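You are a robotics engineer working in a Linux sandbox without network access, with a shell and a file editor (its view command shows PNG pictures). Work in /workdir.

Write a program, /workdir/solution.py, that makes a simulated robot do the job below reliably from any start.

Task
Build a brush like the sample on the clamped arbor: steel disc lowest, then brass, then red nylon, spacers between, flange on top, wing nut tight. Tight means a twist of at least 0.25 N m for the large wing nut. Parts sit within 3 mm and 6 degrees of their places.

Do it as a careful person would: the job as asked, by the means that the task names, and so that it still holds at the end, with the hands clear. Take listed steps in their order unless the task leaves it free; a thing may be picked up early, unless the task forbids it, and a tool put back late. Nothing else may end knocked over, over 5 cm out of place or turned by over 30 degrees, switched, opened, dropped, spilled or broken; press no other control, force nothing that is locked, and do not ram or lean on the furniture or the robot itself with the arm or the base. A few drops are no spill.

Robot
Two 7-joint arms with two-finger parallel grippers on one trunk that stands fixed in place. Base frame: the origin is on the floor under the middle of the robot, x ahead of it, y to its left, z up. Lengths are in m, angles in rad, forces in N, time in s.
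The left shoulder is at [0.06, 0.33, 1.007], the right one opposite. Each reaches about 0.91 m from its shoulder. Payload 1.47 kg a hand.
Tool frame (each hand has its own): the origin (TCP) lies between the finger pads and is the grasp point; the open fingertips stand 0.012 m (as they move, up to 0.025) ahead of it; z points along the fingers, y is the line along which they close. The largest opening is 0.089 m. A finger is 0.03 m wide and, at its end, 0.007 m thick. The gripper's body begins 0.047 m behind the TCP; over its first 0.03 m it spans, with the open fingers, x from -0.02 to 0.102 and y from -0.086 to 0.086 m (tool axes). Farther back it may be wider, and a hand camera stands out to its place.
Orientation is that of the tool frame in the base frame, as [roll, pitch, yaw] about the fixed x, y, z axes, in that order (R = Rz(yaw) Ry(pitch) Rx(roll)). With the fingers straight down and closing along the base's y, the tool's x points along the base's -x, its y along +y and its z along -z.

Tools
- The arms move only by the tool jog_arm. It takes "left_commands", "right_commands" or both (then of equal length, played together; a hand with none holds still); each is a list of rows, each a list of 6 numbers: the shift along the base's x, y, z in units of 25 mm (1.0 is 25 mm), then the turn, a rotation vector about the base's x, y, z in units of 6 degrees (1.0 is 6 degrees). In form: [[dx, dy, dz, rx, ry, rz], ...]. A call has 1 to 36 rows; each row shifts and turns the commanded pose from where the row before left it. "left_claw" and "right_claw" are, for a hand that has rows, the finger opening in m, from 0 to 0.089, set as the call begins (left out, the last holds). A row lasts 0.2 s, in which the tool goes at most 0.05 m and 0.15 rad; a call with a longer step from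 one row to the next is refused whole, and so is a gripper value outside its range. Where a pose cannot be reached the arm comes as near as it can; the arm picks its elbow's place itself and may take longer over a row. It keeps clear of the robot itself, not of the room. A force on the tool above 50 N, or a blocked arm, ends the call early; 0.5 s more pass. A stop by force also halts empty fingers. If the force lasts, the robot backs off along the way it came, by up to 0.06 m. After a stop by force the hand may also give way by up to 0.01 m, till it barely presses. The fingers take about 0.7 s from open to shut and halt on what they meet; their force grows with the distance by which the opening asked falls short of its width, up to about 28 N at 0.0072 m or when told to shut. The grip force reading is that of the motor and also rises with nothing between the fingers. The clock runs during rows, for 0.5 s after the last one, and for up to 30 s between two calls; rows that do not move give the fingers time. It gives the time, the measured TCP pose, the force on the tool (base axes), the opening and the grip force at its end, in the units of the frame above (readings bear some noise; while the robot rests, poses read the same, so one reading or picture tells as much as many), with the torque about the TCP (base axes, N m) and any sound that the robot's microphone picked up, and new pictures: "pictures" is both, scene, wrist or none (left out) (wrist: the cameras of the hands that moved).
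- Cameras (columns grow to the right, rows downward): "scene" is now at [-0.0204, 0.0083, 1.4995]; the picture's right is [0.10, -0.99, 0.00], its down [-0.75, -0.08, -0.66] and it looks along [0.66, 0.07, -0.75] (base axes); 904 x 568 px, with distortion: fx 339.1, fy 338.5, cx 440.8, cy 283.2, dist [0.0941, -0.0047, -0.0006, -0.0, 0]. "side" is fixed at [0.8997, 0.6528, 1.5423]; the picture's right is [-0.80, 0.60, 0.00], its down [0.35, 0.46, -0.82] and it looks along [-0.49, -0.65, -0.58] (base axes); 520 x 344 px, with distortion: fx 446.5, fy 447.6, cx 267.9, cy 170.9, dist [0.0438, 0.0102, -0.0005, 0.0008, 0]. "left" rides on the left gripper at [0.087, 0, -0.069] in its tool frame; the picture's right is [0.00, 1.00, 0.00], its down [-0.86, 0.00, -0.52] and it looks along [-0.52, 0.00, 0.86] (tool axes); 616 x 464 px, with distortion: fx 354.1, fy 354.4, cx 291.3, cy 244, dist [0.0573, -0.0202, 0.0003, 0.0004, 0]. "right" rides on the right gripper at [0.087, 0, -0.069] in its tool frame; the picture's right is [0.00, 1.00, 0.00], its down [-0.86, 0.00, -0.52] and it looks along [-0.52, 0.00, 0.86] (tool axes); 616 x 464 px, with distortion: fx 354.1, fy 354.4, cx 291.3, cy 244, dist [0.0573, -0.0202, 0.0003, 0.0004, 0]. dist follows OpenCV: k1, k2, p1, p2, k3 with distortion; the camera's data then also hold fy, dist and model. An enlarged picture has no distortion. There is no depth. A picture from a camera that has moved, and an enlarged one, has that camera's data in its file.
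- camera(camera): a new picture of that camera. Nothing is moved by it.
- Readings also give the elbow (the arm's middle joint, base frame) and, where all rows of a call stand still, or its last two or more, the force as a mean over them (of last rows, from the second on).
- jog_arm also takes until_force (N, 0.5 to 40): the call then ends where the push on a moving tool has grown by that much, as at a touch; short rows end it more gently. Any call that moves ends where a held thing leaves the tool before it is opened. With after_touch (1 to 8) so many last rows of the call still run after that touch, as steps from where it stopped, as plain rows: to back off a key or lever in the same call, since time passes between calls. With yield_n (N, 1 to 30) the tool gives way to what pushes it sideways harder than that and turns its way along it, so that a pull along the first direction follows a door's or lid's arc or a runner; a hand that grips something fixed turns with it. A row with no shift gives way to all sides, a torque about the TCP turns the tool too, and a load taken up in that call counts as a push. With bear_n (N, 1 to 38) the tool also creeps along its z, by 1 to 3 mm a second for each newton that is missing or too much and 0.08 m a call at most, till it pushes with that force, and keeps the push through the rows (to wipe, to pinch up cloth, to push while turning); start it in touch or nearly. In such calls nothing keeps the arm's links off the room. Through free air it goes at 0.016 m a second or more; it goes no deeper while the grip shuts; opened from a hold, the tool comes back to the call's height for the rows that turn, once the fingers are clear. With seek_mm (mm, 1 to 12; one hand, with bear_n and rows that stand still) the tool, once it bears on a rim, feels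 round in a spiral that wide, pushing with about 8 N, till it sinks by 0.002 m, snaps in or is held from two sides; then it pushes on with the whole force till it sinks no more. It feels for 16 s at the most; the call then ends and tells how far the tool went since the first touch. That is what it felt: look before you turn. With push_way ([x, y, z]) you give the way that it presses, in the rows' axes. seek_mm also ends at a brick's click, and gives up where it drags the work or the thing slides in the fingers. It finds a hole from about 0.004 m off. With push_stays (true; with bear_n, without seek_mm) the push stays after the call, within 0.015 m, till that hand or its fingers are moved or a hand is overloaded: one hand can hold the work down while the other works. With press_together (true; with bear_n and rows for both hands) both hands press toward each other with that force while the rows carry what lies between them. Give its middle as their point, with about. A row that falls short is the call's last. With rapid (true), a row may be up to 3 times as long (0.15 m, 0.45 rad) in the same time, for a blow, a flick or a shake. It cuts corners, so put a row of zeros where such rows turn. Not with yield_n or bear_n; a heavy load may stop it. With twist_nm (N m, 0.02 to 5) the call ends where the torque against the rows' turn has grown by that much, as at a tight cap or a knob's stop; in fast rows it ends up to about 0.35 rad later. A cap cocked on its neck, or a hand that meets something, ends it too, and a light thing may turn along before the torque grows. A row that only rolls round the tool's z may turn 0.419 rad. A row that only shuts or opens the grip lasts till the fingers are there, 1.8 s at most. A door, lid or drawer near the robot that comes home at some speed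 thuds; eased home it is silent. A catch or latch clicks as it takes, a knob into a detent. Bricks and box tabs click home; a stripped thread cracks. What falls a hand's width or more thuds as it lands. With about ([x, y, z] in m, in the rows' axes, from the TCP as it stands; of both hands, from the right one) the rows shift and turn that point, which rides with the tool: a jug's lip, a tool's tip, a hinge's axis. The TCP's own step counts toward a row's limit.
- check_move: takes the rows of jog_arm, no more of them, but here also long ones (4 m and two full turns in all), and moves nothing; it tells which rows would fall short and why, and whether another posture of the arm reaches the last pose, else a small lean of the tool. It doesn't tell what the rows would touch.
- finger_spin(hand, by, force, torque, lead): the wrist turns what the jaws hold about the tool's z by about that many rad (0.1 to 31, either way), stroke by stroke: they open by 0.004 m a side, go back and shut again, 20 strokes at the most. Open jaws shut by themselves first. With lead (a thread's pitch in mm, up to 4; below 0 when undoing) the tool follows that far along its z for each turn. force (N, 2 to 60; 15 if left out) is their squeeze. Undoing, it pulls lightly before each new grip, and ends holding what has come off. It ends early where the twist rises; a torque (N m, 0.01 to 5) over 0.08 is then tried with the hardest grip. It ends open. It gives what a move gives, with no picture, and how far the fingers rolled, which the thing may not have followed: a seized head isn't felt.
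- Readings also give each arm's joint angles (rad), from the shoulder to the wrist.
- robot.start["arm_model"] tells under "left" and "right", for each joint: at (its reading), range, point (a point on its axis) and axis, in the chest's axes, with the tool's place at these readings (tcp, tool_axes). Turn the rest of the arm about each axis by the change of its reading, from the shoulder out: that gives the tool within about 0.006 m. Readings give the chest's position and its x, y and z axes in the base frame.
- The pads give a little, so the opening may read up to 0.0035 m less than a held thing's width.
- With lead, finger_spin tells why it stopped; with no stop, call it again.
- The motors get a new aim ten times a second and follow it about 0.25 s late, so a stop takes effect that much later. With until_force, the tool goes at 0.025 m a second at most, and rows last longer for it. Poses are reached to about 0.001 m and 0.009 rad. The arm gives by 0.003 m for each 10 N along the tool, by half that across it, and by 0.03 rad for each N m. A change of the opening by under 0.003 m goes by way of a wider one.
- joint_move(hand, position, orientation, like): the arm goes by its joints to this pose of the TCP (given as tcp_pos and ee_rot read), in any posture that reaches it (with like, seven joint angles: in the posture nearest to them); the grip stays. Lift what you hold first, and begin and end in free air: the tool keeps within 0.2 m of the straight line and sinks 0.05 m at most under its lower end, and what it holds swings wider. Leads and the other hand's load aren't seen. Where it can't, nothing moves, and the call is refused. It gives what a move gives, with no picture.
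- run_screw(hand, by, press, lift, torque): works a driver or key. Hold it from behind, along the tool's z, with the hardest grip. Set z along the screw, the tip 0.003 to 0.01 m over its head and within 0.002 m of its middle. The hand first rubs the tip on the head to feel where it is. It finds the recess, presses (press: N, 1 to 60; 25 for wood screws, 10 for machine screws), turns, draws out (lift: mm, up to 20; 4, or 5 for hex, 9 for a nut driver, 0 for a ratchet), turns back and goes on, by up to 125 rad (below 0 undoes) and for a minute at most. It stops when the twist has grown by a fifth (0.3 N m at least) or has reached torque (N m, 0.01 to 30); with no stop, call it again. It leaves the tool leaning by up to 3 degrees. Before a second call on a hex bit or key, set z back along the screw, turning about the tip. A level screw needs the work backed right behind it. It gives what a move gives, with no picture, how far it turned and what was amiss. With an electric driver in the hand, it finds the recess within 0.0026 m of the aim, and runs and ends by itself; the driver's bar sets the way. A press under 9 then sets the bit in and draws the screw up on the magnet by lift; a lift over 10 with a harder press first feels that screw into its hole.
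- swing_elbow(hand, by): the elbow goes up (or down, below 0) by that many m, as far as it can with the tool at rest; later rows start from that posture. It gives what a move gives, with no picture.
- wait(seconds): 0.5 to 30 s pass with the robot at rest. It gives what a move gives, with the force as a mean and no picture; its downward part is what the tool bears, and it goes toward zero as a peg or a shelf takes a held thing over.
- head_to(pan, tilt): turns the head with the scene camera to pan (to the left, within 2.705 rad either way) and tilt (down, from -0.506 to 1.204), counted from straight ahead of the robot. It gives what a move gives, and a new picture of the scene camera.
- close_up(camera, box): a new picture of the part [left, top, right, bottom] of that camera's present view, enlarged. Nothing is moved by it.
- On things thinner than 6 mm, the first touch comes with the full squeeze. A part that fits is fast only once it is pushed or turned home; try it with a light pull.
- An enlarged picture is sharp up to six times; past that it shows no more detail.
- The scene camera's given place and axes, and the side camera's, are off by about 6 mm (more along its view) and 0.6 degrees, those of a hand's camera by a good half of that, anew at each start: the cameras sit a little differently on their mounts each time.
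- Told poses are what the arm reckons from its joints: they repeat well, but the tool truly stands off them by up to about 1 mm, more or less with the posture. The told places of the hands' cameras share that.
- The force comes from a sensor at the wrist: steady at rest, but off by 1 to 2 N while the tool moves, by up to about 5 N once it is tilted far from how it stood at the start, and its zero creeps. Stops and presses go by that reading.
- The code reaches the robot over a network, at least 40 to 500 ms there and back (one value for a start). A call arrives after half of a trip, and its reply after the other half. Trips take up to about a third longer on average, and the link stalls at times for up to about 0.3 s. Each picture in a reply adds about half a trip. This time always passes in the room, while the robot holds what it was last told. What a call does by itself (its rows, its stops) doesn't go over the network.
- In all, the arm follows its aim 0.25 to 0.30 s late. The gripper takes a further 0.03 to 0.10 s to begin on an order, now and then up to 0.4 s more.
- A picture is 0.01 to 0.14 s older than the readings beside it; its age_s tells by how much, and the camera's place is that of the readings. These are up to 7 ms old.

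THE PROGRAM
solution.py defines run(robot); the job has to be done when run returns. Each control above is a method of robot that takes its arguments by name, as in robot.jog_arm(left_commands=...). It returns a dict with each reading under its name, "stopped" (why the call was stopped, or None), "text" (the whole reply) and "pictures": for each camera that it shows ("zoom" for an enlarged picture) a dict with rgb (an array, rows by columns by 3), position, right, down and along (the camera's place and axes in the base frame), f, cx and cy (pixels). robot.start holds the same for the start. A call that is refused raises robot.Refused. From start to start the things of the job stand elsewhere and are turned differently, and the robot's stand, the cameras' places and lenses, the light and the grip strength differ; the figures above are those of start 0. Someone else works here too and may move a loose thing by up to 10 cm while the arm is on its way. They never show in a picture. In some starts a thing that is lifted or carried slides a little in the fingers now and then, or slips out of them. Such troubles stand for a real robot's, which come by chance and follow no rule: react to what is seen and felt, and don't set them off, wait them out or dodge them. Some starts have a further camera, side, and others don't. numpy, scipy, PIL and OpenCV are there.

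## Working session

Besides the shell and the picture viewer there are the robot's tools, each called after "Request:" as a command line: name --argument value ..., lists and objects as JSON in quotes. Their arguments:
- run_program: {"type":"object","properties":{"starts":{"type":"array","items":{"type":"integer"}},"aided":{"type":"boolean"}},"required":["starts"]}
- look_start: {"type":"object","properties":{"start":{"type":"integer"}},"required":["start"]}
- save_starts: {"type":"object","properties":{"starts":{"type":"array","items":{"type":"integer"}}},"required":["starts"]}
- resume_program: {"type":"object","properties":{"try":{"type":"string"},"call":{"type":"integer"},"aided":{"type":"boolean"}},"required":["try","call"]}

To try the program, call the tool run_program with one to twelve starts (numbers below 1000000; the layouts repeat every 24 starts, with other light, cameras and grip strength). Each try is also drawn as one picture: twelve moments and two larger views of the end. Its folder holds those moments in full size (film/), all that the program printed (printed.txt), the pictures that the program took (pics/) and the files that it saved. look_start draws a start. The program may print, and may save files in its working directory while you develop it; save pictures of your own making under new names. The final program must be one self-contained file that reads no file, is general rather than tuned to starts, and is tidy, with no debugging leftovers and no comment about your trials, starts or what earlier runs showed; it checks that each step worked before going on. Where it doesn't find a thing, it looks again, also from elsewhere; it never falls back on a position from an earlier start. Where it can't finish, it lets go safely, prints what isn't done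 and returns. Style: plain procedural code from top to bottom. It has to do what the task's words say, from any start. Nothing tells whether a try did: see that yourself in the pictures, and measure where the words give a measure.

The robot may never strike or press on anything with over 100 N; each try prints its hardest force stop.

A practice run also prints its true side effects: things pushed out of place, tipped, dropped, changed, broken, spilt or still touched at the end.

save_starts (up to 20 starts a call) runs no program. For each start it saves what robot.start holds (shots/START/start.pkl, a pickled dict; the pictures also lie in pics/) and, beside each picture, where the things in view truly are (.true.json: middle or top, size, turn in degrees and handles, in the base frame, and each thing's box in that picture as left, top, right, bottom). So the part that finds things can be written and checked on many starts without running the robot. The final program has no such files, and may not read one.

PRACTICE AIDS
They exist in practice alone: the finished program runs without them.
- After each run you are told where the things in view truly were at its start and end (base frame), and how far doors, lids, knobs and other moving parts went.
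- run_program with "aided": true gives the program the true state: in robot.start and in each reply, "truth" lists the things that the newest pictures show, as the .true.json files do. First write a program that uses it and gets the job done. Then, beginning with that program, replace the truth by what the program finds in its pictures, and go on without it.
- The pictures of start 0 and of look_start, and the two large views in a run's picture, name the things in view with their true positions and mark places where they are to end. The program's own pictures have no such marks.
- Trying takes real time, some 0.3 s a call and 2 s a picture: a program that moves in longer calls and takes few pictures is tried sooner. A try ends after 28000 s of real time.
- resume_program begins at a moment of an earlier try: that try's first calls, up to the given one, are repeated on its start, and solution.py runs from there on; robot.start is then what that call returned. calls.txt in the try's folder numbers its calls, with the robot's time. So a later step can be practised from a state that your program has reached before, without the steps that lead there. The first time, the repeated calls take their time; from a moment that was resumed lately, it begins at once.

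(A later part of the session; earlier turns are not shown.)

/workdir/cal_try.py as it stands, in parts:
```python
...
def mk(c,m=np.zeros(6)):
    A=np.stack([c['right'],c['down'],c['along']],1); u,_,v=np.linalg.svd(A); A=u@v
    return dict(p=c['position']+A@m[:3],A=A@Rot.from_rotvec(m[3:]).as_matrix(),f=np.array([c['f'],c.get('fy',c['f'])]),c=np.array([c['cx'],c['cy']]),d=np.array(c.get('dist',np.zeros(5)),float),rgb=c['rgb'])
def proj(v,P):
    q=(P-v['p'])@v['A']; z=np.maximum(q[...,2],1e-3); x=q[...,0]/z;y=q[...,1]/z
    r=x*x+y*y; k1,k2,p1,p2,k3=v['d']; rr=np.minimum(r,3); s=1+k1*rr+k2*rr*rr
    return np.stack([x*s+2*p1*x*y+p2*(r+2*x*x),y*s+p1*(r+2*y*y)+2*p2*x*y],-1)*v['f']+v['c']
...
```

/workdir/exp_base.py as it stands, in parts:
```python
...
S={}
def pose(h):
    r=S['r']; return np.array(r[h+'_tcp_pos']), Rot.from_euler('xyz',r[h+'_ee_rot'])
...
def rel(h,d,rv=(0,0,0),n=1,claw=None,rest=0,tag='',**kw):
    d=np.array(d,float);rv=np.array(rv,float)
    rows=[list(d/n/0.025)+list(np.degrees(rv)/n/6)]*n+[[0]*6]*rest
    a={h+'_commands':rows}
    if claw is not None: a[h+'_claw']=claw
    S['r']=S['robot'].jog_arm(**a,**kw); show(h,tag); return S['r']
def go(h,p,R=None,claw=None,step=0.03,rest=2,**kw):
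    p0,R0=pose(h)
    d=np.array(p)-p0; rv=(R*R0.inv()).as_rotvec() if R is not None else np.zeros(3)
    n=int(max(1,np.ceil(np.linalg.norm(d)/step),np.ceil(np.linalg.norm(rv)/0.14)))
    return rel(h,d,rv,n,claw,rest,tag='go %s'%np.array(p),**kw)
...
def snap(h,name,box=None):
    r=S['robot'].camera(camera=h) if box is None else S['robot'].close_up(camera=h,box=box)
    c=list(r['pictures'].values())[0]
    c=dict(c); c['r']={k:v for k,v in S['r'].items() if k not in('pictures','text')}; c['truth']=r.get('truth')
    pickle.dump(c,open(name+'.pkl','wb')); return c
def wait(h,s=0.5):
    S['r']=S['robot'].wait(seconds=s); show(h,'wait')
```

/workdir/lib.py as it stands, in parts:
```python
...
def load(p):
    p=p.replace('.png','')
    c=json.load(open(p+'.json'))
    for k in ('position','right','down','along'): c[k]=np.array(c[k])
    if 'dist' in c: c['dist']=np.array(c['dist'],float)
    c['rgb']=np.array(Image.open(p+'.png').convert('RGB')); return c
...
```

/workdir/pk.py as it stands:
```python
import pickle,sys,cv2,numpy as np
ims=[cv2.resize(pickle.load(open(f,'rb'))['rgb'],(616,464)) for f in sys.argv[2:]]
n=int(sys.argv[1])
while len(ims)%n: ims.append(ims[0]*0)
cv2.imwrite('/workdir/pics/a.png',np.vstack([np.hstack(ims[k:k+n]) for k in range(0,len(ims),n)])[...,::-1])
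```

```bash
cd /workdir && time python3 geo2.py | sort -k2,2n -k1,1n
```

```text
0 0 z 0.83 0.71 [ 0.601 -0.058] 0.43 0.22
24 0 z 0.83 0.70 [ 0.604 -0.059] 0.50 0.34
1 1 z 0.84 0.56 [ 0.643 -0.01 ] 0.36 0.18
25 1 z 0.84 0.60 [ 0.65  -0.006] 0.49 0.44
49 1 z 0.84 0.70 [ 0.644 -0.01 ] 0.44 0.36
2 2 z 0.86 0.62 [ 0.832 -0.071] 0.57 0.33
26 2 z 0.84 0.65 [ 0.495 -0.007] 0.39 0.35
3 3 z 0.85 0.62 [ 1.016 -0.194] 0.54 0.47
27 3 z 0.85 0.52 [ 0.634 -0.108] 0.42 0.34
51 3 z 0.82 0.74 [ 0.659 -0.115] 0.44 0.28
4 4 z 0.84 0.57 [ 0.594 -0.11 ] 0.55 0.43
28 4 z 0.82 0.78 [ 0.605 -0.113] 0.47 0.41
5 5 z 0.87 0.95 [ 0.521 -0.102] 0.46 0.18
29 5 z 0.84 0.72 [ 0.544 -0.108] 0.51 0.34
6 6 z 0.85 0.71 [0.533 0.088] 0.52 0.35
30 6 z 0.82 0.66 [0.555 0.086] 0.49 0.32
7 7 z 0.84 0.48 [ 0.593 -0.011] 0.49 0.26
31 7 z 0.86 0.55 [ 0.579 -0.002] 0.46 0.25
55 7 z 0.85 0.56 [ 0.593 -0.005] 0.58 0.38
8 8 z 0.85 0.62 [ 0.539 -0.057] 0.44 0.39
32 8 z 0.83 0.62 [ 0.552 -0.066] 0.43 0.41
9 9 z 0.83 0.65 [ 0.65 -0.01] 0.52 0.49
33 9 z 0.84 0.70 [ 0.645 -0.016] 0.51 0.24
10 10 z 0.85 0.40 [0.45  0.455] 0.45 0.29
34 10 z 0.85 0.53 [0.439 0.439] 0.48 0.23
58 10 z 0.84 0.71 [0.817 0.616] 0.57 0.55
82 10 z 0.82 0.74 [0.475 0.459] 0.51 0.22
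106 10 z 0.83 0.52 [0.469 0.455] 0.53 0.17
11 11 z 0.84 0.64 [0.543 0.042] 0.45 0.41
35 11 z 0.83 0.74 [0.552 0.041] 0.50 0.37
12 12 z 0.82 0.70 [0.608 0.093] 0.49 0.34
36 12 z 0.85 0.68 [0.585 0.087] 0.47 0.33
13 13 z 0.85 0.63 [ 0.537 -0.004] 0.55 0.14
37 13 z 0.84 0.37 [ 0.547 -0.015] 0.48 0.37
14 14 z 0.83 0.55 [0.503 0.085] 0.48 0.29
38 14 z 0.84 0.55 [0.494 0.088] 0.46 0.44
62 14 z 0.83 0.63 [0.502 0.094] 0.46 0.29
15 15 z 0.86 0.38 [ 0.534 -0.108] 0.38 0.23
39 15 z 0.84 0.72 [ 0.548 -0.11 ] 0.46 0.18
63 15 z 0.82 0.68 [ 0.559 -0.112] 0.40 0.28
16 16 z 0.84 0.63 [ 0.496 -0.06 ] 0.38 0.27
40 16 z 0.82 0.65 [ 0.505 -0.063] 0.49 0.21
64 16 z 0.83 0.60 [ 0.497 -0.061] 0.43 0.16
17 17 z 0.83 0.61 [ 0.863 -0.03 ] 0.40 0.30
41 17 z 0.84 0.59 [0.495 0.041] 0.39 0.38
65 17 z 0.84 0.53 [0.494 0.035] 0.44 0.43
18 18 z 0.84 0.76 [0.697 0.09 ] 0.56 0.40
42 18 z 0.86 0.68 [0.666 0.084] 0.45 0.31
66 18 z 0.84 0.49 [0.691 0.087] 0.54 0.36
90 18 z 0.87 0.49 [0.657 0.091] 0.39 0.25
114 18 z 0.83 0.64 [0.702 0.096] 0.47 0.44
19 19 z 0.84 0.75 [0.545 0.085] 0.54 0.13
43 19 z 0.83 0.59 [0.554 0.091] 0.46 0.32
20 20 z 0.85 0.62 [ 0.838 -0.055] 0.40 0.33
44 20 z 0.83 0.84 [ 0.5   -0.007] 0.45 0.21
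68 20 z 0.84 0.60 [ 0.5   -0.011] 0.45 0.34
21 21 z 0.85 0.75 [ 0.587 -0.008] 0.44 0.28
45 21 z 0.85 0.75 [ 0.583 -0.003] 0.57 0.16
22 22 z 0.85 0.68 [ 0.63  -0.103] 0.42 0.41
46 22 z 0.85 0.59 [ 0.626 -0.099] 0.49 0.38
70 22 z 0.87 0.68 [ 0.609 -0.106] 0.45 0.11
23 23 z 0.85 0.73 [ 0.531 -0.104] 0.50 0.31
47 23 z 0.85 0.53 [ 0.542 -0.105] 0.50 0.35
71 23 z 0.84 0.61 [ 0.548 -0.112] 0.43 0.30
real	0m40.676s
user	0m39.434s
sys	0m1.069s
```

View /workdir/start0/pics/000_scene.png

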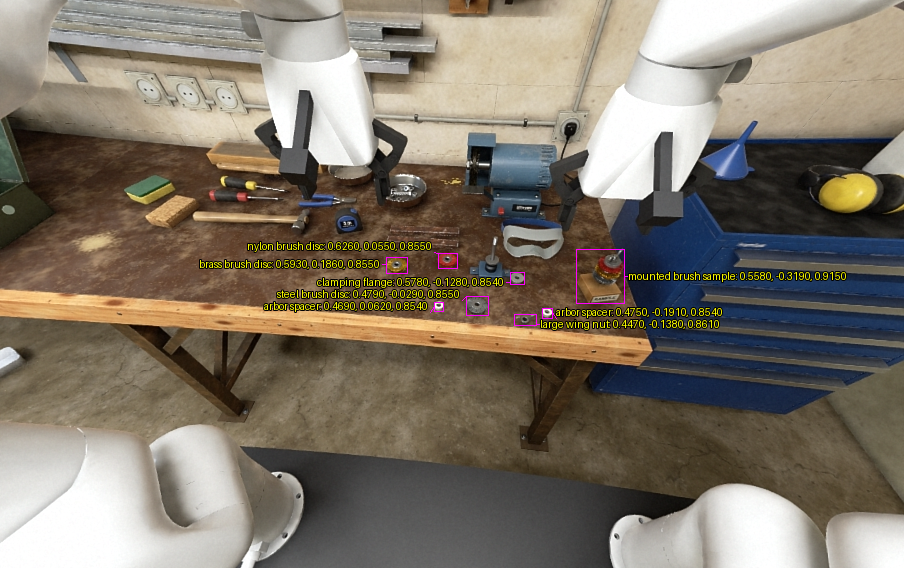

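```bash
cd /workdir && python3 pk.py 3 runs/005_start0/cal[0-8].pkl; python3 -c "
import pickle
d=pickle.load(open('shots/0/start.pkl','rb'))
print(d.keys())
print(d['arm_model'])
print(d['text'])
"
```

```text
dict_keys(['stopped', 'text', 'time', 'left_tcp_pos', 'left_ee_rot', 'left_force', 'left_ft_torque', 'left_grip_width', 'left_gripper_force', 'left_joint angles', 'left_elbow', 'right_tcp_pos', 'right_ee_rot', 'right_force', 'right_ft_torque', 'right_grip_width', 'right_gripper_force', 'right_joint angles', 'right_elbow', 'chest position', 'chest axes', 'head pan, tilt', 'pictures', 'arm_model'])
{'left': {'at': [0.8224, -0.33057, -0.22724, 1.54793, -0.07819, 1.91655, -2.56127], 'range': [[-3.05433, 3.05433], [-2.02458, 2.05949], [-3.05433, 3.05433], [-0.05236, 3.15905], [-3.05433, 3.05433], [-1.65806, 3.10669], [-3.05433, 3.05433]], 'point': [[0.06, 0.33, 0.0], [0.06, 0.33, 0.0], [-0.0047, 0.3997, 0.2771], [0.0369, 0.3723, 0.2937], [0.2878, 0.2148, 0.4822], [0.2878, 0.2148, 0.4822], [0.3513, 0.1732, 0.3851]], 'axis': [[0.0, 0.0, -1.0], [0.7328, 0.6805, 0.0], [0.2209, -0.2379, -0.9458], [0.569, 0.8191, -0.0731], [-0.7869, 0.5164, -0.3379], [0.5486, 0.8361, 0.0004], [0.0007, -0.001, 1.0]], 'slides': [False, False, False, False, False, False, False], 'tcp': [0.3512, 0.1733, 0.2353], 'tool_axes': [[-1.0, 0.0003, 0.0007], [0.0003, 1.0, 0.001], [-0.0007, 0.001, -1.0]]}, 'right': {'at': [1.14598, -0.39968, -0.43267, 1.65335, -0.17034, 1.85005, -2.44521], 'range': [[-3.05433, 3.05433], [-2.02458, 2.05949], [-3.05433, 3.05433], [-0.05236, 3.15905], [-3.05433, 3.05433], [-1.65806, 3.10669], [-3.05433, 3.05433]], 'point': [[0.06, -0.33, 0.0], [0.06, -0.33, 0.0], [0.013, -0.4339, 0.2699], [0.0512, -0.4029, 0.2885], [0.296, -0.2154, 0.4564], [0.296, -0.2154, 0.4564], [0.3543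, -0.1666, 0.3594]], 'axis': [[0.0, 0.0, 1.0], [-0.9111, 0.4121, 0.0], [-0.1603, -0.3545, 0.9212], [-0.6681, 0.726, 0.1631], [0.7374, 0.6165, 0.276], [-0.6415, 0.7672, 0.0002], [0.0001, 0.0004, -1.0]], 'slides': [False, False, False, False, False, False, False], 'tcp': [0.3543, -0.1666, 0.2096], 'tool_axes': [[-1.0, 0.0, -0.0001], [0.0, 1.0, 0.0004], [0.0001, 0.0004, -1.0]]}}
time: 0.0
left_tcp_pos: [0.3512, 0.1734, 1.2422]
left_ee_rot: [3.14, 0.0, 3.141]
left_force: [0.0, 0.0, 0.0]
left_ft_torque: [0.0, 0.0, 0.0]
left_grip_width: 0.0888
left_gripper_force: 0.1
left_joint angles: [0.822, -0.33, -0.227, 1.548, -0.079, 1.916, -2.56]
left_elbow: [0.037, 0.372, 1.301]
right_tcp_pos: [0.3544, -0.1665, 1.2165]
right_ee_rot: [-3.141, 0.0, 3.142]
right_force: [0.0, 0.0, 0.0]
right_ft_torque: [0.0, 0.0, 0.0]
right_grip_width: 0.0888
right_gripper_force: 0.1
right_joint angles: [1.147, -0.4, -0.433, 1.653, -0.171, 1.85, -2.445]
right_elbow: [0.0511, -0.403, 1.2949]
chest position: [0.0, 0.0002, 1.0069]
chest axes: [[1.0, -0.0002, 0.0], [0.0002, 1.0, 0.0], [0.0, 0.0, 1.0]]
head pan, tilt: [0.101, 0.85]
```

View /workdir/pics/a.png

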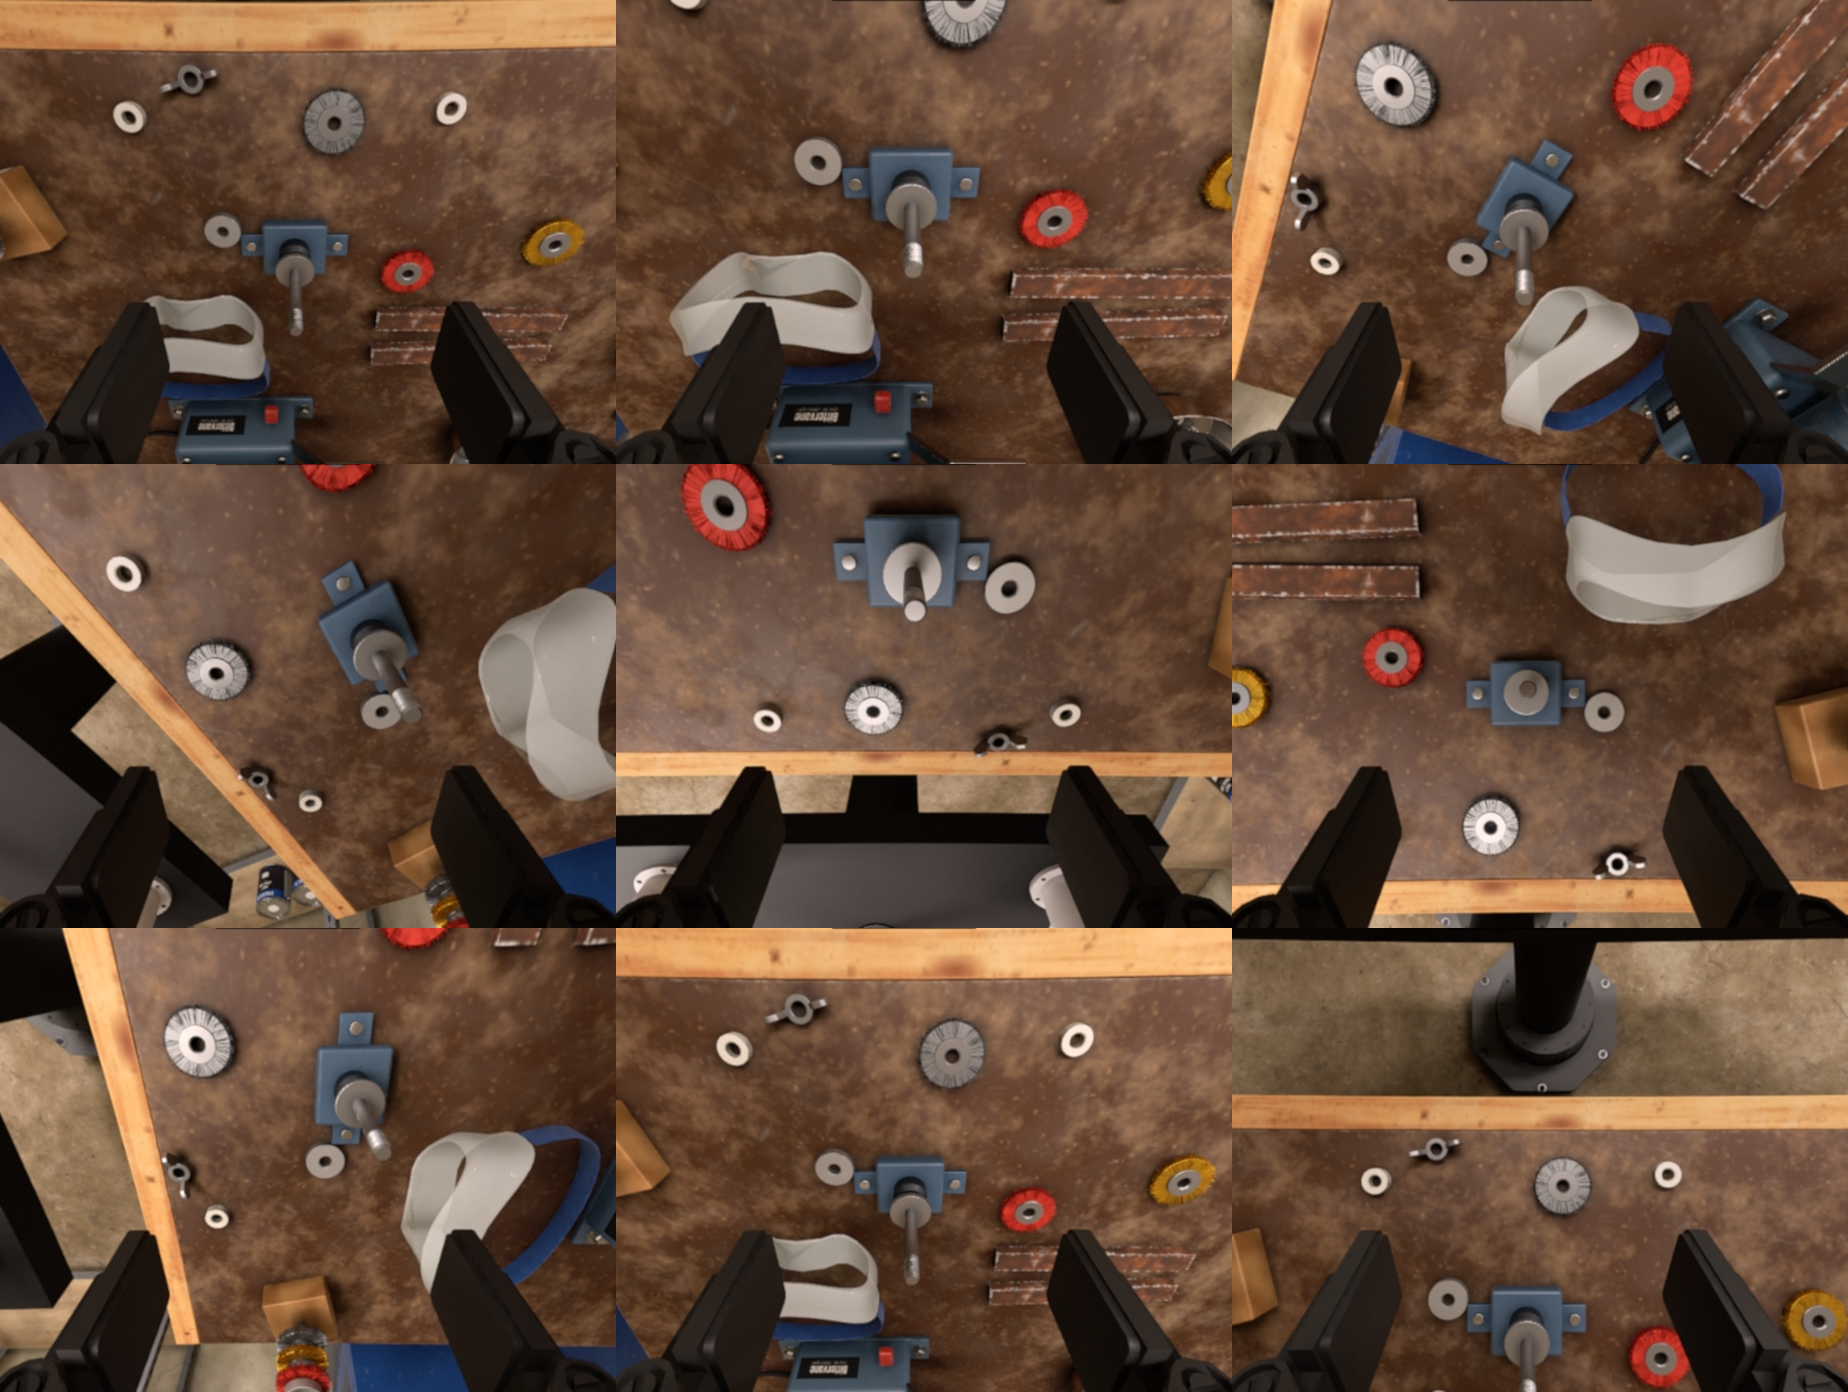

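```bash
cd /workdir && cat exp_base.py > solution.py && cat >> solution.py <<'EOF'
def show(h,tag=''): pass
def run(robot):
    S['robot']=robot; S['r']=robot.wait(seconds=.5)
    go('left',(.3,.45,1.22))
    sc=robot.start['pictures']['scene']
    p=np.array([.36,.06,1.14]); d=p-sc['position']; d/=np.linalg.norm(d)
    z=np.array([0,1.,0]); z-=d*(d@z); z/=np.linalg.norm(z)
    for name,x in (('face',d),('side',np.cross(d,z))):
        R=Rot.from_matrix(np.stack([x,np.cross(z,x),z],1))
        try: S['r']=robot.joint_move(hand='right',position=list(p),orientation=list(R.as_euler('xyz')))
        except robot.Refused as e: print(e); continue
        for w in ((.0888,.066,.048,.033,.019) if name=='face' else (.066,)):
            rel('right',(0,0,0),n=5,claw=w)
            snap('scene',f'{name}{int(w*1000)}',[370,170,650,370])
        print(pose('right'))
EOF
```

```text
(no output)
```

Request:
run_program --starts '[0]'

```text
start 0: the program ran to its end; ended at 23 s after 16 calls; force stops 0; side effects: none; picture: runs/016_start0/film.png
truly, at the start (base frame, m): steel brush disc middle [0.479, -0.029, 0.855], turned -123.0 degrees; arbor spacer middle [0.475, -0.191, 0.854], turned -98.0 degrees; brass brush disc middle [0.593, 0.186, 0.855], turned -115.0 degrees; arbor spacer middle [0.469, 0.062, 0.854], turned -167.0 degrees; nylon brush disc middle [0.626, 0.055, 0.855], turned -12.0 degrees; clamping flange middle [0.578, -0.128, 0.854], turned -118.0 degrees; large wing nut middle [0.447, -0.138, 0.861], turned -74.0 degrees; mounted brush sample middle [0.558, -0.319, 0.915], turned -76.0 degrees
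truly, at the end (base frame, m): steel brush disc middle [0.479, -0.029, 0.855], turned -123.0 degrees; arbor spacer middle [0.475, -0.191, 0.854], turned -98.0 degrees; brass brush disc middle [0.593, 0.186, 0.855], turned -115.0 degrees; arbor spacer middle [0.469, 0.062, 0.854], turned -167.0 degrees; nylon brush disc middle [0.626, 0.055, 0.855], turned -12.0 degrees; clamping flange middle [0.578, -0.128, 0.854], turned -118.0 degrees; large wing nut middle [0.447, -0.138, 0.861], turned -74.0 degrees; steel bar middle [0.69, 0.13, 0.856], turned -90.0 degrees
(array([0.3598, 0.0604, 1.1399]), Rotation.from_matrix(array([[ 0.724 , -0.6862, -0.071 ],
                            [ 0.0961, -0.0016,  0.9954],
                            [-0.6831, -0.7274,  0.0648]])))
(array([0.3597, 0.0599, 1.1396]), Rotation.from_matrix(array([[ 0.6859,  0.724 , -0.0736],
                            [ 0.0027,  0.0985,  0.9951],
                            [ 0.7277, -0.6827,  0.0656]])))
```

```bash
cd /workdir && cat > sil.py <<'EOF'
from cal_try import *
ims=[]
for n in ['face88','face66','face48','face33','face19','side66']:
    c=pickle.load(open(f'runs/016_start0/{n}.pkl','rb')); v=mk(c)
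    p=np.array(c['r']['right_tcp_pos']); R=Rot.from_euler('xyz',c['r']['right_ee_rot']).as_matrix()
    a=np.arange(-120,120,.4)/1000; b=np.arange(-200,40,.4)/1000
    A,B=np.meshgrid(a,b)
    P=p+A[...,None]*R[:,1 if n[0]=='f' else 0]+B[...,None]*R[:,2]
    uv=proj(v,P).astype(np.float32); im=cv2.remap(v['rgb'],uv[...,0],uv[...,1],cv2.INTER_LINEAR)
    im=(255*(im/255.)**.6).astype(np.uint8)
    for k in range(0,600,50):
        im[k,::3]=(0,255,0); im[::3,k]=(0,255,0)
        cv2.putText(im,str(int(k*.4-120)),(k,12),0,.4,(255,0,0)); cv2.putText(im,str(int(k*.4-200)),(0,k),0,.4,(255,0,0))
    ims.append(im)
cv2.imwrite('pics/a.png',np.vstack([np.hstack(ims[:3]),np.hstack(ims[3:])])[...,::-1])
EOF
python3 sil.py
```

```text
(no output)
```

View /workdir/pics/a.png

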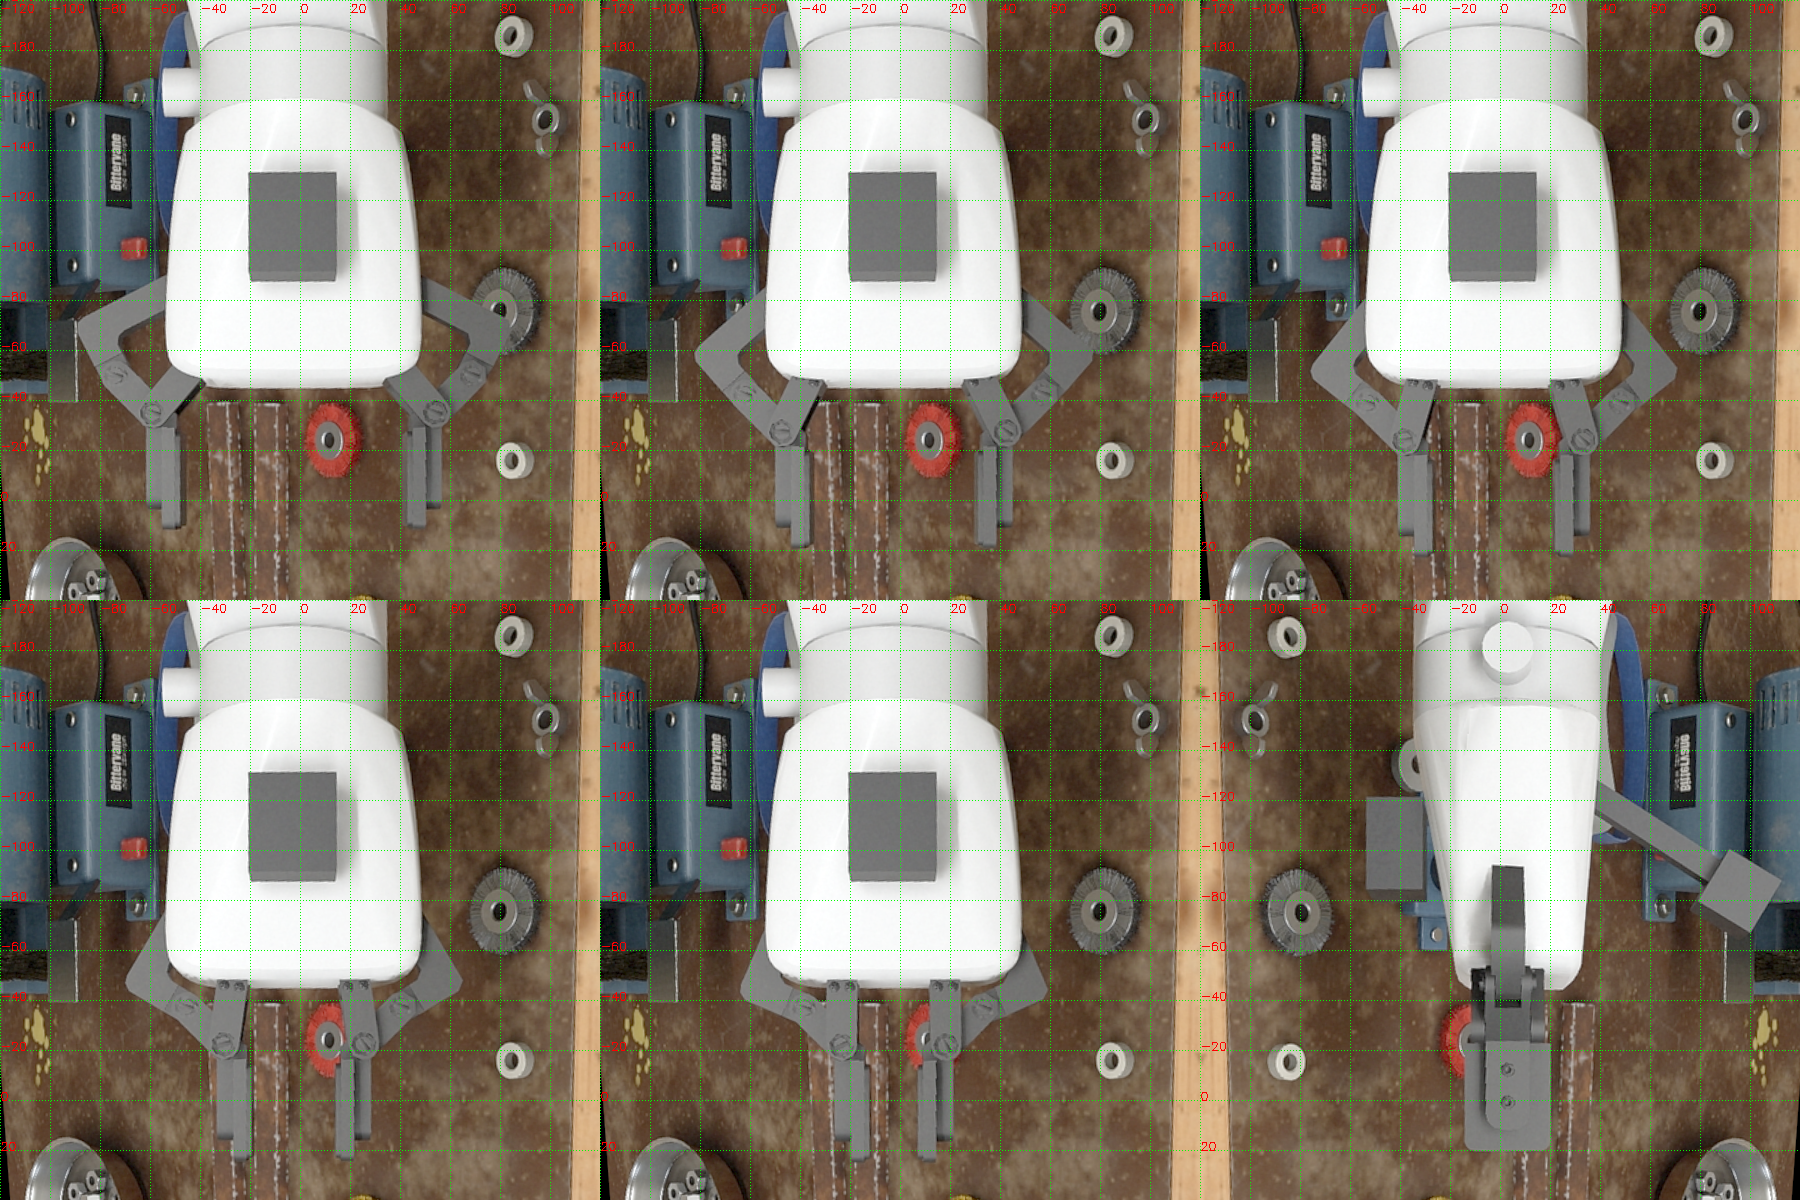

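```bash
mkdir -p /workdir/src && cd /workdir/src && cat > p0_head.py <<'EOF'
"""Builds the brush on the clamped arbor and tightens its wing nut.

Lengths are in metres, angles in radians, heights count from the bench top unless named z.
A hand's heading is the compass direction in which its camera stands out from the tool.
"""
import itertools

import cv2
import numpy as np
from scipy.optimize import least_squares
from scipy.spatial.transform import Rotation

OTHER = {"left": "right", "right": "left"}
OPEN = 0.0888
ARM_LENGTH, TOOL_LENGTH, WRIST_OFFSET, WRIST_RANGE = 0.646, 0.2468, 0.076, 3.05
TRAVEL_HEIGHT = 0.19
SHAFT_TOP, COLLAR_TOP, COLLAR_RADIUS = 0.121, 0.050, 0.017
EOF
cat > p1_move.py <<'EOF'


# ---------------------------------------------------------------- moving

def wrap(angle):
    return (angle + np.pi) % (2 * np.pi) - np.pi


def direction(angle):
    return np.stack([np.cos(angle), np.sin(angle)], -1)


def bearing(vector):
    return np.arctan2(vector[1], vector[0])


def reading(job, hand, name):
    return np.array(job["reading"][hand + "_" + name], float)


def over_bench(job, place, height):
    return np.array([place[0], place[1], job["bench"] + height])


def fingertip(opening):
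    """How far the fingertips stand ahead of the TCP."""
    return np.interp(opening, [0, 0.02, 0.035, 0.05, 0.07, OPEN], [0.0244, 0.0255, 0.0247, 0.0232, 0.019, 0.0123])


def attitude(heading, lean):
    """The tool's orientation: fingers down, then tipped by the rotation vector lean."""
    return Rotation.from_rotvec(lean) * Rotation.from_euler("xyz", [np.pi, 0, heading])


def tool_pose(job, hand):
    """Position, heading and lean of the tool as measured."""
    turn = Rotation.from_euler("xyz", reading(job, hand, "ee_rot"))
    lean = np.cross([0, 0, -1], turn.apply([0, 0, 1]))
    lean /= np.sinc(np.arccos(np.clip(-turn.apply([0, 0, 1])[2], -1, 1)) / np.pi)
    return reading(job, hand, "tcp_pos"), bearing((Rotation.from_rotvec(-lean) * turn).apply([1, 0, 0])), lean


def shoulder(job, hand):
    start = job["robot"].start
    return np.array(start["chest position"]) + np.array(start["arm_model"][hand]["point"][0]) @ start["chest axes"]


def lean_needed(job, hand, position):
    """The least outward lean of the tool with which the arm reaches the position."""
    offset = position - shoulder(job, hand)
    lean = np.arange(0, 1.2, 0.004)
    out = np.hypot(*offset[:2]) - TOOL_LENGTH * np.sin(lean) - WRIST_OFFSET * np.cos(lean)
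    up = offset[2] + TOOL_LENGTH * np.cos(lean) - WRIST_OFFSET * np.sin(lean)
    return lean[np.hypot(out, up) < ARM_LENGTH].min(initial=lean[-1])


def outward(job, hand, place):
    return bearing(place[:2] - shoulder(job, hand)[:2])


def middle_heading(job, hand):
    """The heading at which the last joint stands in the middle of its range."""
    model = job["robot"].start["arm_model"][hand]
    sense = np.sign(np.dot(model["axis"][6], model["tool_axes"][2]))
    return tool_pose(job, hand)[1] + sense * reading(job, hand, "joint angles")[6]


def jog(job, hand, rows, claw=None, **options):
    """Plays rows of shifts (m) and turns (rad); tells whether the call was stopped."""
    options[hand + "_commands"] = (np.reshape(rows, (-1, 6)) / np.repeat([0.025, np.radians(6)], 3)).tolist()
    if claw is not None:
        options[hand + "_claw"] = float(claw)
    job["reading"] = job["robot"].jog_arm(**options)
    return job["reading"]["stopped"] is not None


def rest(job, hand, rows=3, claw=None, **options):
    return jog(job, hand, np.zeros((rows, 6)), claw, **options)


def move(job, hand, position, heading=None, lean=0.0, step=0.03, claw=None, **options):
    """Goes straight to the position, leaning outward by lean or as far as the reach demands."""
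    start, first_heading, first_lean = tool_pose(job, hand)
    middle = middle_heading(job, hand)
    heading = first_heading if heading is None else middle + wrap(heading - middle)
    lean = max(lean, lean_needed(job, hand, position)) * np.append(direction(outward(job, hand, position) - np.pi / 2), 0)
    turn = abs(heading - first_heading) + np.linalg.norm(lean - first_lean)
    count = int(max(np.linalg.norm(position - start) / step, turn / 0.14)) + 1
    turns = [attitude(first_heading + share * (heading - first_heading), first_lean + share * (lean - first_lean))
             for share in np.linspace(0, 1, count + 1)]
    rows = [np.append((position - start) / count, (after * before.inv()).as_rotvec())
            for before, after in zip(turns, turns[1:])] + [np.zeros(6)] * 2
    return any(jog(job, hand, rows[first:first + 36], claw, **options) for first in range(0, len(rows), 36))


def go(job, hand, position, heading=None, lean=0.0, tolerance=0.005, **options):
    """Moves through free air and corrects until the tool stands within the tolerance."""
    for _ in range(4):
        if move(job, hand, position, heading, lean, **options):
            raise RuntimeError("the %s arm was stopped on its way" % hand)
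        miss = np.linalg.norm(tool_pose(job, hand)[0] - position)
        if miss < tolerance:
            break
    if miss > max(tolerance, 0.003):
        raise RuntimeError("the %s arm does not reach %s" % (hand, position.round(3)))


def rise(job, hand):
    """Lifts the tool straight up over everything that stands on the bench."""
    position = tool_pose(job, hand)[0]
    if position[2] < job["bench"] + TRAVEL_HEIGHT - 0.01:
        move(job, hand, over_bench(job, position, TRAVEL_HEIGHT), step=0.02)


def park(job, hand):
    """Takes the hand aside, out of the other arm's way and out of the head's view."""
    rise(job, hand)
    base = shoulder(job, hand)
    side = np.sign(base[1] - shoulder(job, OTHER[hand])[1])
    place = base + [0.27, 0.12 * side, 0.21]
    if np.linalg.norm(tool_pose(job, hand)[0] - place) > 0.02:
        go(job, hand, place, outward(job, hand, place) - side, tolerance=0.05)
EOF
cat > p2_see.py <<'EOF'


# ---------------------------------------------------------------- pictures

def make_view(picture, name):
    """A picture without distortion, together with its camera's data."""
    lens = np.array([[picture["f"], 0, picture["cx"]], [0, picture.get("fy", picture["f"]), picture["cy"]], [0, 0, 1]])
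    rgb = np.ascontiguousarray(picture["rgb"], np.uint8)
    if picture.get("dist") is not None:
        rgb = cv2.undistort(rgb, lens, np.array(picture["dist"], float))
    axes = Rotation.from_matrix(np.stack([picture["right"], picture["down"], picture["along"]], 1)).as_matrix()
    seen = np.zeros(rgb.shape[:2], np.uint8)
    seen[3:-3, 3:-3] = 1
    return {"name": name, "rgb": rgb, "seen": seen, "lens": lens, "axes": axes, "position": np.array(picture["position"], float)}


def camera_pose(job, view):
    """Place and axes of the view's camera, corrected by what is known of its mount."""
    mount = job["mount"].get(view["name"], np.zeros(6))
    return view["position"] + view["axes"] @ mount[:3], view["axes"] @ Rotation.from_rotvec(mount[3:]).as_matrix()


def project(job, view, points):
    """Pixels and depths of points in the view."""
    position, axes = camera_pose(job, view)
    scaled = (points - position) @ axes @ view["lens"].T
    depth = np.maximum(scaled[..., 2], 1e-3)
    return scaled[..., :2] / depth[..., None], depth


def sample(image, pixels):
    pixels = np.atleast_2d(np.clip(pixels[..., 0], -9, 9999)), np.atleast_2d(np.clip(pixels[..., 1], -9, 9999))
    return cv2.remap(image, *np.float32(pixels), cv2.INTER_LINEAR)


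def look(job, hand, box=None):
    """A new view from the hand's camera, with the fingers masked out."""
    if box is None:
        view = make_view(job["robot"].camera(camera=hand)["pictures"][hand], hand)
    else:
        view = make_view(job["robot"].close_up(camera=hand, box=box)["pictures"]["zoom"], hand)
    position, heading, lean = tool_pose(job, hand)
    opening = reading(job, hand, "grip_width")
    margin = 0.001 if hand in job["mount"] else 0.006
    for side in (-1, 1):
        corners = itertools.product((-0.017 - margin, 0.017 + margin), (side * (opening / 2 - margin), side * 0.07),
                                    (-0.06, fingertip(opening) + margin))
        pixels = project(job, view, position + attitude(heading, lean).apply(list(corners)))[0]
        cv2.fillConvexPoly(view["seen"], cv2.convexHull(np.int32(pixels)), 0)
    return view


def grid(centre, z, half, cell):
    """Points of a level square around the centre: x grows with the column, y with the row."""
    steps = np.arange(-round(half / cell), round(half / cell) + 1) * cell
    x, y = np.meshgrid(centre[0] + steps, centre[1] + steps)
    return np.stack([x, y, np.full_like(x, z)], -1)


def laid_out(job, view, points):
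    """The view's logarithmic colours at a grid of points, and where it sees them."""
    pixels = project(job, view, points)[0]
    return np.log(np.float32(sample(view["rgb"], pixels)) + 10), sample(view["seen"], pixels) > 0


def grain(job, view, points):
    """The fine pattern of a surface, for matching it between views."""
    colours, seen = laid_out(job, view, points)
    grey = colours.mean(2)
    return np.clip(cv2.GaussianBlur(grey, (0, 0), 1.2) - cv2.GaussianBlur(grey, (0, 0), 6), -0.12, 0.12) * seen, seen


def head_aim(view, z):
    along = view["axes"][:, 2]
    return (view["position"] + along * (z - view["position"][2]) / along[2])[:2]


def rough_bench(job, views):
    """The height at which the head's and the hands' views agree best."""
    def agreement(z):
        patterns = [grain(job, view, grid(head_aim(views[0], z), z, 0.3, 0.003))[0] for view in views]
        return sum(cv2.matchTemplate(one, other[6:-6, 6:-6], cv2.TM_CCORR).max()
                   for one, other in itertools.combinations(patterns, 2))
    return max(np.arange(0.7, 1.0, 0.01), key=agreement)


def summit(scores):
    """Column and row of the highest score, refined between the cells; None on the border."""
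    row, column = np.unravel_index(scores.argmax(), scores.shape)
    if not (0 < row < scores.shape[0] - 1 and 0 < column < scores.shape[1] - 1):
        return None
    lines = scores[row, column - 1:column + 2], scores[row - 1:row + 2, column]
    return np.array([column, row]) + [(a - c) / (2 * (a + c - 2 * b) - 1e-9) for a, b, c in lines]


def matched_patches(one, other, search):
    """Cells of one pattern and the cells of the other that show the same patch."""
    half, pairs = 18, []
    edge = half + search
    for row, column in itertools.product(range(edge, len(one[0]) - edge, 25), repeat=2):
        patch = np.s_[row - half:row + half + 1, column - half:column + half + 1]
        if one[1][patch].all() and other[1][patch].all():
            scores = cv2.matchTemplate(other[0][row - edge:row + edge + 1, column - edge:column + edge + 1],
                                       one[0][patch], cv2.TM_CCOEFF_NORMED)
            top = summit(scores) if scores.max() > 0.75 else None
            if top is not None:
                pairs.append([(column, row), top + (column - search, row - search)])
    return np.reshape(pairs, (-1, 2, 2))


def calibrate(job, hand, centre):
    """Fits the camera's mount and the bench height so that the bench's grain agrees in all views."""
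    views = [view for view in job["views"] if view["name"] == hand]
    for cell, search in ((0.002, 14), (0.001, 8), (0.001, 3)):
        points = grid(centre, job["bench"], 0.25, cell)
        patterns = [grain(job, view, points) for view in views]
        rays = []
        for pair in itertools.combinations(range(len(views)), 2):
            cells = matched_patches(patterns[pair[0]], patterns[pair[1]], search)
            places = points[0, 0] + np.pad(cells * cell, ((0, 0), (0, 0), (0, 1)))
            poses = [camera_pose(job, views[index]) for index in pair]
            rays.append([(index, (places[:, k] - poses[k][0]) @ poses[k][1]) for k, index in enumerate(pair)])

        def misses(guess):
            poses = [camera_pose({"mount": {hand: guess[:6]}}, view) for view in views]

            def landing(index, ray):
                ray = ray @ poses[index][1].T
                return poses[index][0][:2] + ray[:, :2] * (guess[6] - poses[index][0][2]) / ray[:, 2:]
            return np.concatenate([(landing(*one) - landing(*other)).ravel() / cell for one, other in rays])

        fit = least_squares(lambda guess: np.append(misses(guess), guess[:6] / 0.006),
                            np.append(job["mount"].get(hand, np.zeros(6)), job["bench"]),
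                            loss="cauchy", f_scale=0.5, x_scale=0.003)
        job["mount"][hand], job["bench"] = fit.x[:6], fit.x[6]
    agreeing = np.sum(np.abs(misses(fit.x)) < 0.5)
    print("calib", hand, agreeing, len(fit.fun), (fit.x * 1000).round(2))
    if agreeing < 40:
        raise RuntimeError("the %s camera does not make out the bench" % hand)


def overview(job, hand, centre, height=0.28):
    """Views from straight above, in a row across the place."""
    across = direction(bearing(centre) + np.pi / 2)
    for offset in (-0.13, 0.0, 0.13):
        place = centre + across * offset - shoulder(job, hand)[:2]
        place = shoulder(job, hand)[:2] + place * np.clip(np.hypot(*place) - 0.04, 0.4, 0.68) / np.hypot(*place)
        go(job, hand, over_bench(job, place, height), outward(job, hand, place), 0.5, 0.03, claw=OPEN)
        job["views"].append(look(job, hand))


def circle_arbor(job, hand):
    """Views of the arbor from all sides."""
    position = over_bench(job, job["arbor"], TRAVEL_HEIGHT)
    go(job, hand, position, outward(job, hand, position), 0.45, claw=OPEN)
    views = [look(job, hand)]
    go(job, hand, position)
    middle = middle_heading(job, hand)
    for turn in (-2.4, -1.2, 0.0, 1.2, 2.4):
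        go(job, hand, position, middle + turn)
        views.append(look(job, hand))
    job["views"] += views
    return views
EOF
cat > collect.py <<'EOF'


import pickle
ARB={0:(.595,-.06),1:(.645,-.01),2:(.495,-.01),3:(.645,-.11),4:(.595,-.11),5:(.545,-.11),6:(.545,.09),7:(.595,-.01),8:(.545,-.06),9:(.645,-.01),10:(.45,.455),11:(.545,.04),12:(.595,.09),13:(.545,-.01),14:(.495,.09),15:(.545,-.11),16:(.495,-.06),17:(.495,.04),18:(.695,.09),19:(.545,.09),20:(.495,-.01),21:(.595,-.01),22:(.645,-.11),23:(.545,-.11)}
def run(robot):
    import os,time
    job={"robot":robot,"reading":robot.start,"mount":{},"views":[]}
    truth={}
    cam=robot.camera
    def camera(**k):
        r=cam(**k)
        for t in r.get('truth') or []: truth[(t['name'],tuple(t['centre']))]=t
        return r
    robot.camera=camera
    try:
        views=[make_view(robot.start["pictures"][n],n) for n in ("scene","left","right")]
        job["bench"]=rough_bench(job,views); centre=head_aim(views[0],job["bench"]); job['centre']=centre
        hand=min(OTHER,key=lambda h:np.linalg.norm(shoulder(job,h)[:2]-centre))
        print(job["bench"],centre,hand)
        park(job,OTHER[hand])
        overview(job,hand,centre); t=time.time(); calibrate(job,hand,centre); print(time.time()-t)
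        job['first']=(job['mount'][hand].copy(),job['bench'])
        s=[t for t in truth.values() if 'nylon' in t['name']]
        job['arbor']=find_arbor(job,centre)
        print(job['arbor'])
        circle_arbor(job,hand); t=time.time(); calibrate(job,hand,job['arbor']); print(time.time()-t, reading(job,hand,'joint angles')[6])
    finally:
        pickle.dump(dict({k:v for k,v in job.items() if k not in('robot','reading')},truth=list(truth.values())),open('job.pkl','wb'))

def find_arbor(job,centre):
    pts=grid(centre,job['bench']+.02,.3,.002); B=[];W=[]
    r=np.hypot(*np.moveaxis(grid((0,0),0,.08,.002)[...,:2],-1,0)); k=(r<.032)/(r<.032).sum(); k2=((r>.056)&(r<.075))/((r>.056)&(r<.075)).sum()
    B2=[]
    for v in job['views']:
        f,ok=laid_out(job,v,pts); ch=np.diff(f,axis=2); ch-=np.median(ch[ok&(ch[...,0]<-.1)],0)
        b=np.clip((ch[...,0]-.42)/.15,0,1); B2.append(b*ok); B.append(b*np.clip((.85-ch[...,1])/.15,0,1)*ok);W.append(ok)
    n=np.maximum(1,np.sum(W,0)); sc=cv2.filter2D(np.sum(B,0)/n,-1,k)-2*cv2.filter2D(np.sum(B2,0)/n,-1,k2)-.7*np.hypot(pts[...,0],pts[...,1])
    return pts.reshape(-1,3)[sc.argmax(),:2]
EOF
cd .. && cat src/p0_head.py src/p1_move.py src/p2_see.py src/collect.py > solution.py && python3 -c "import solution"
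```

```text
(no output)
```

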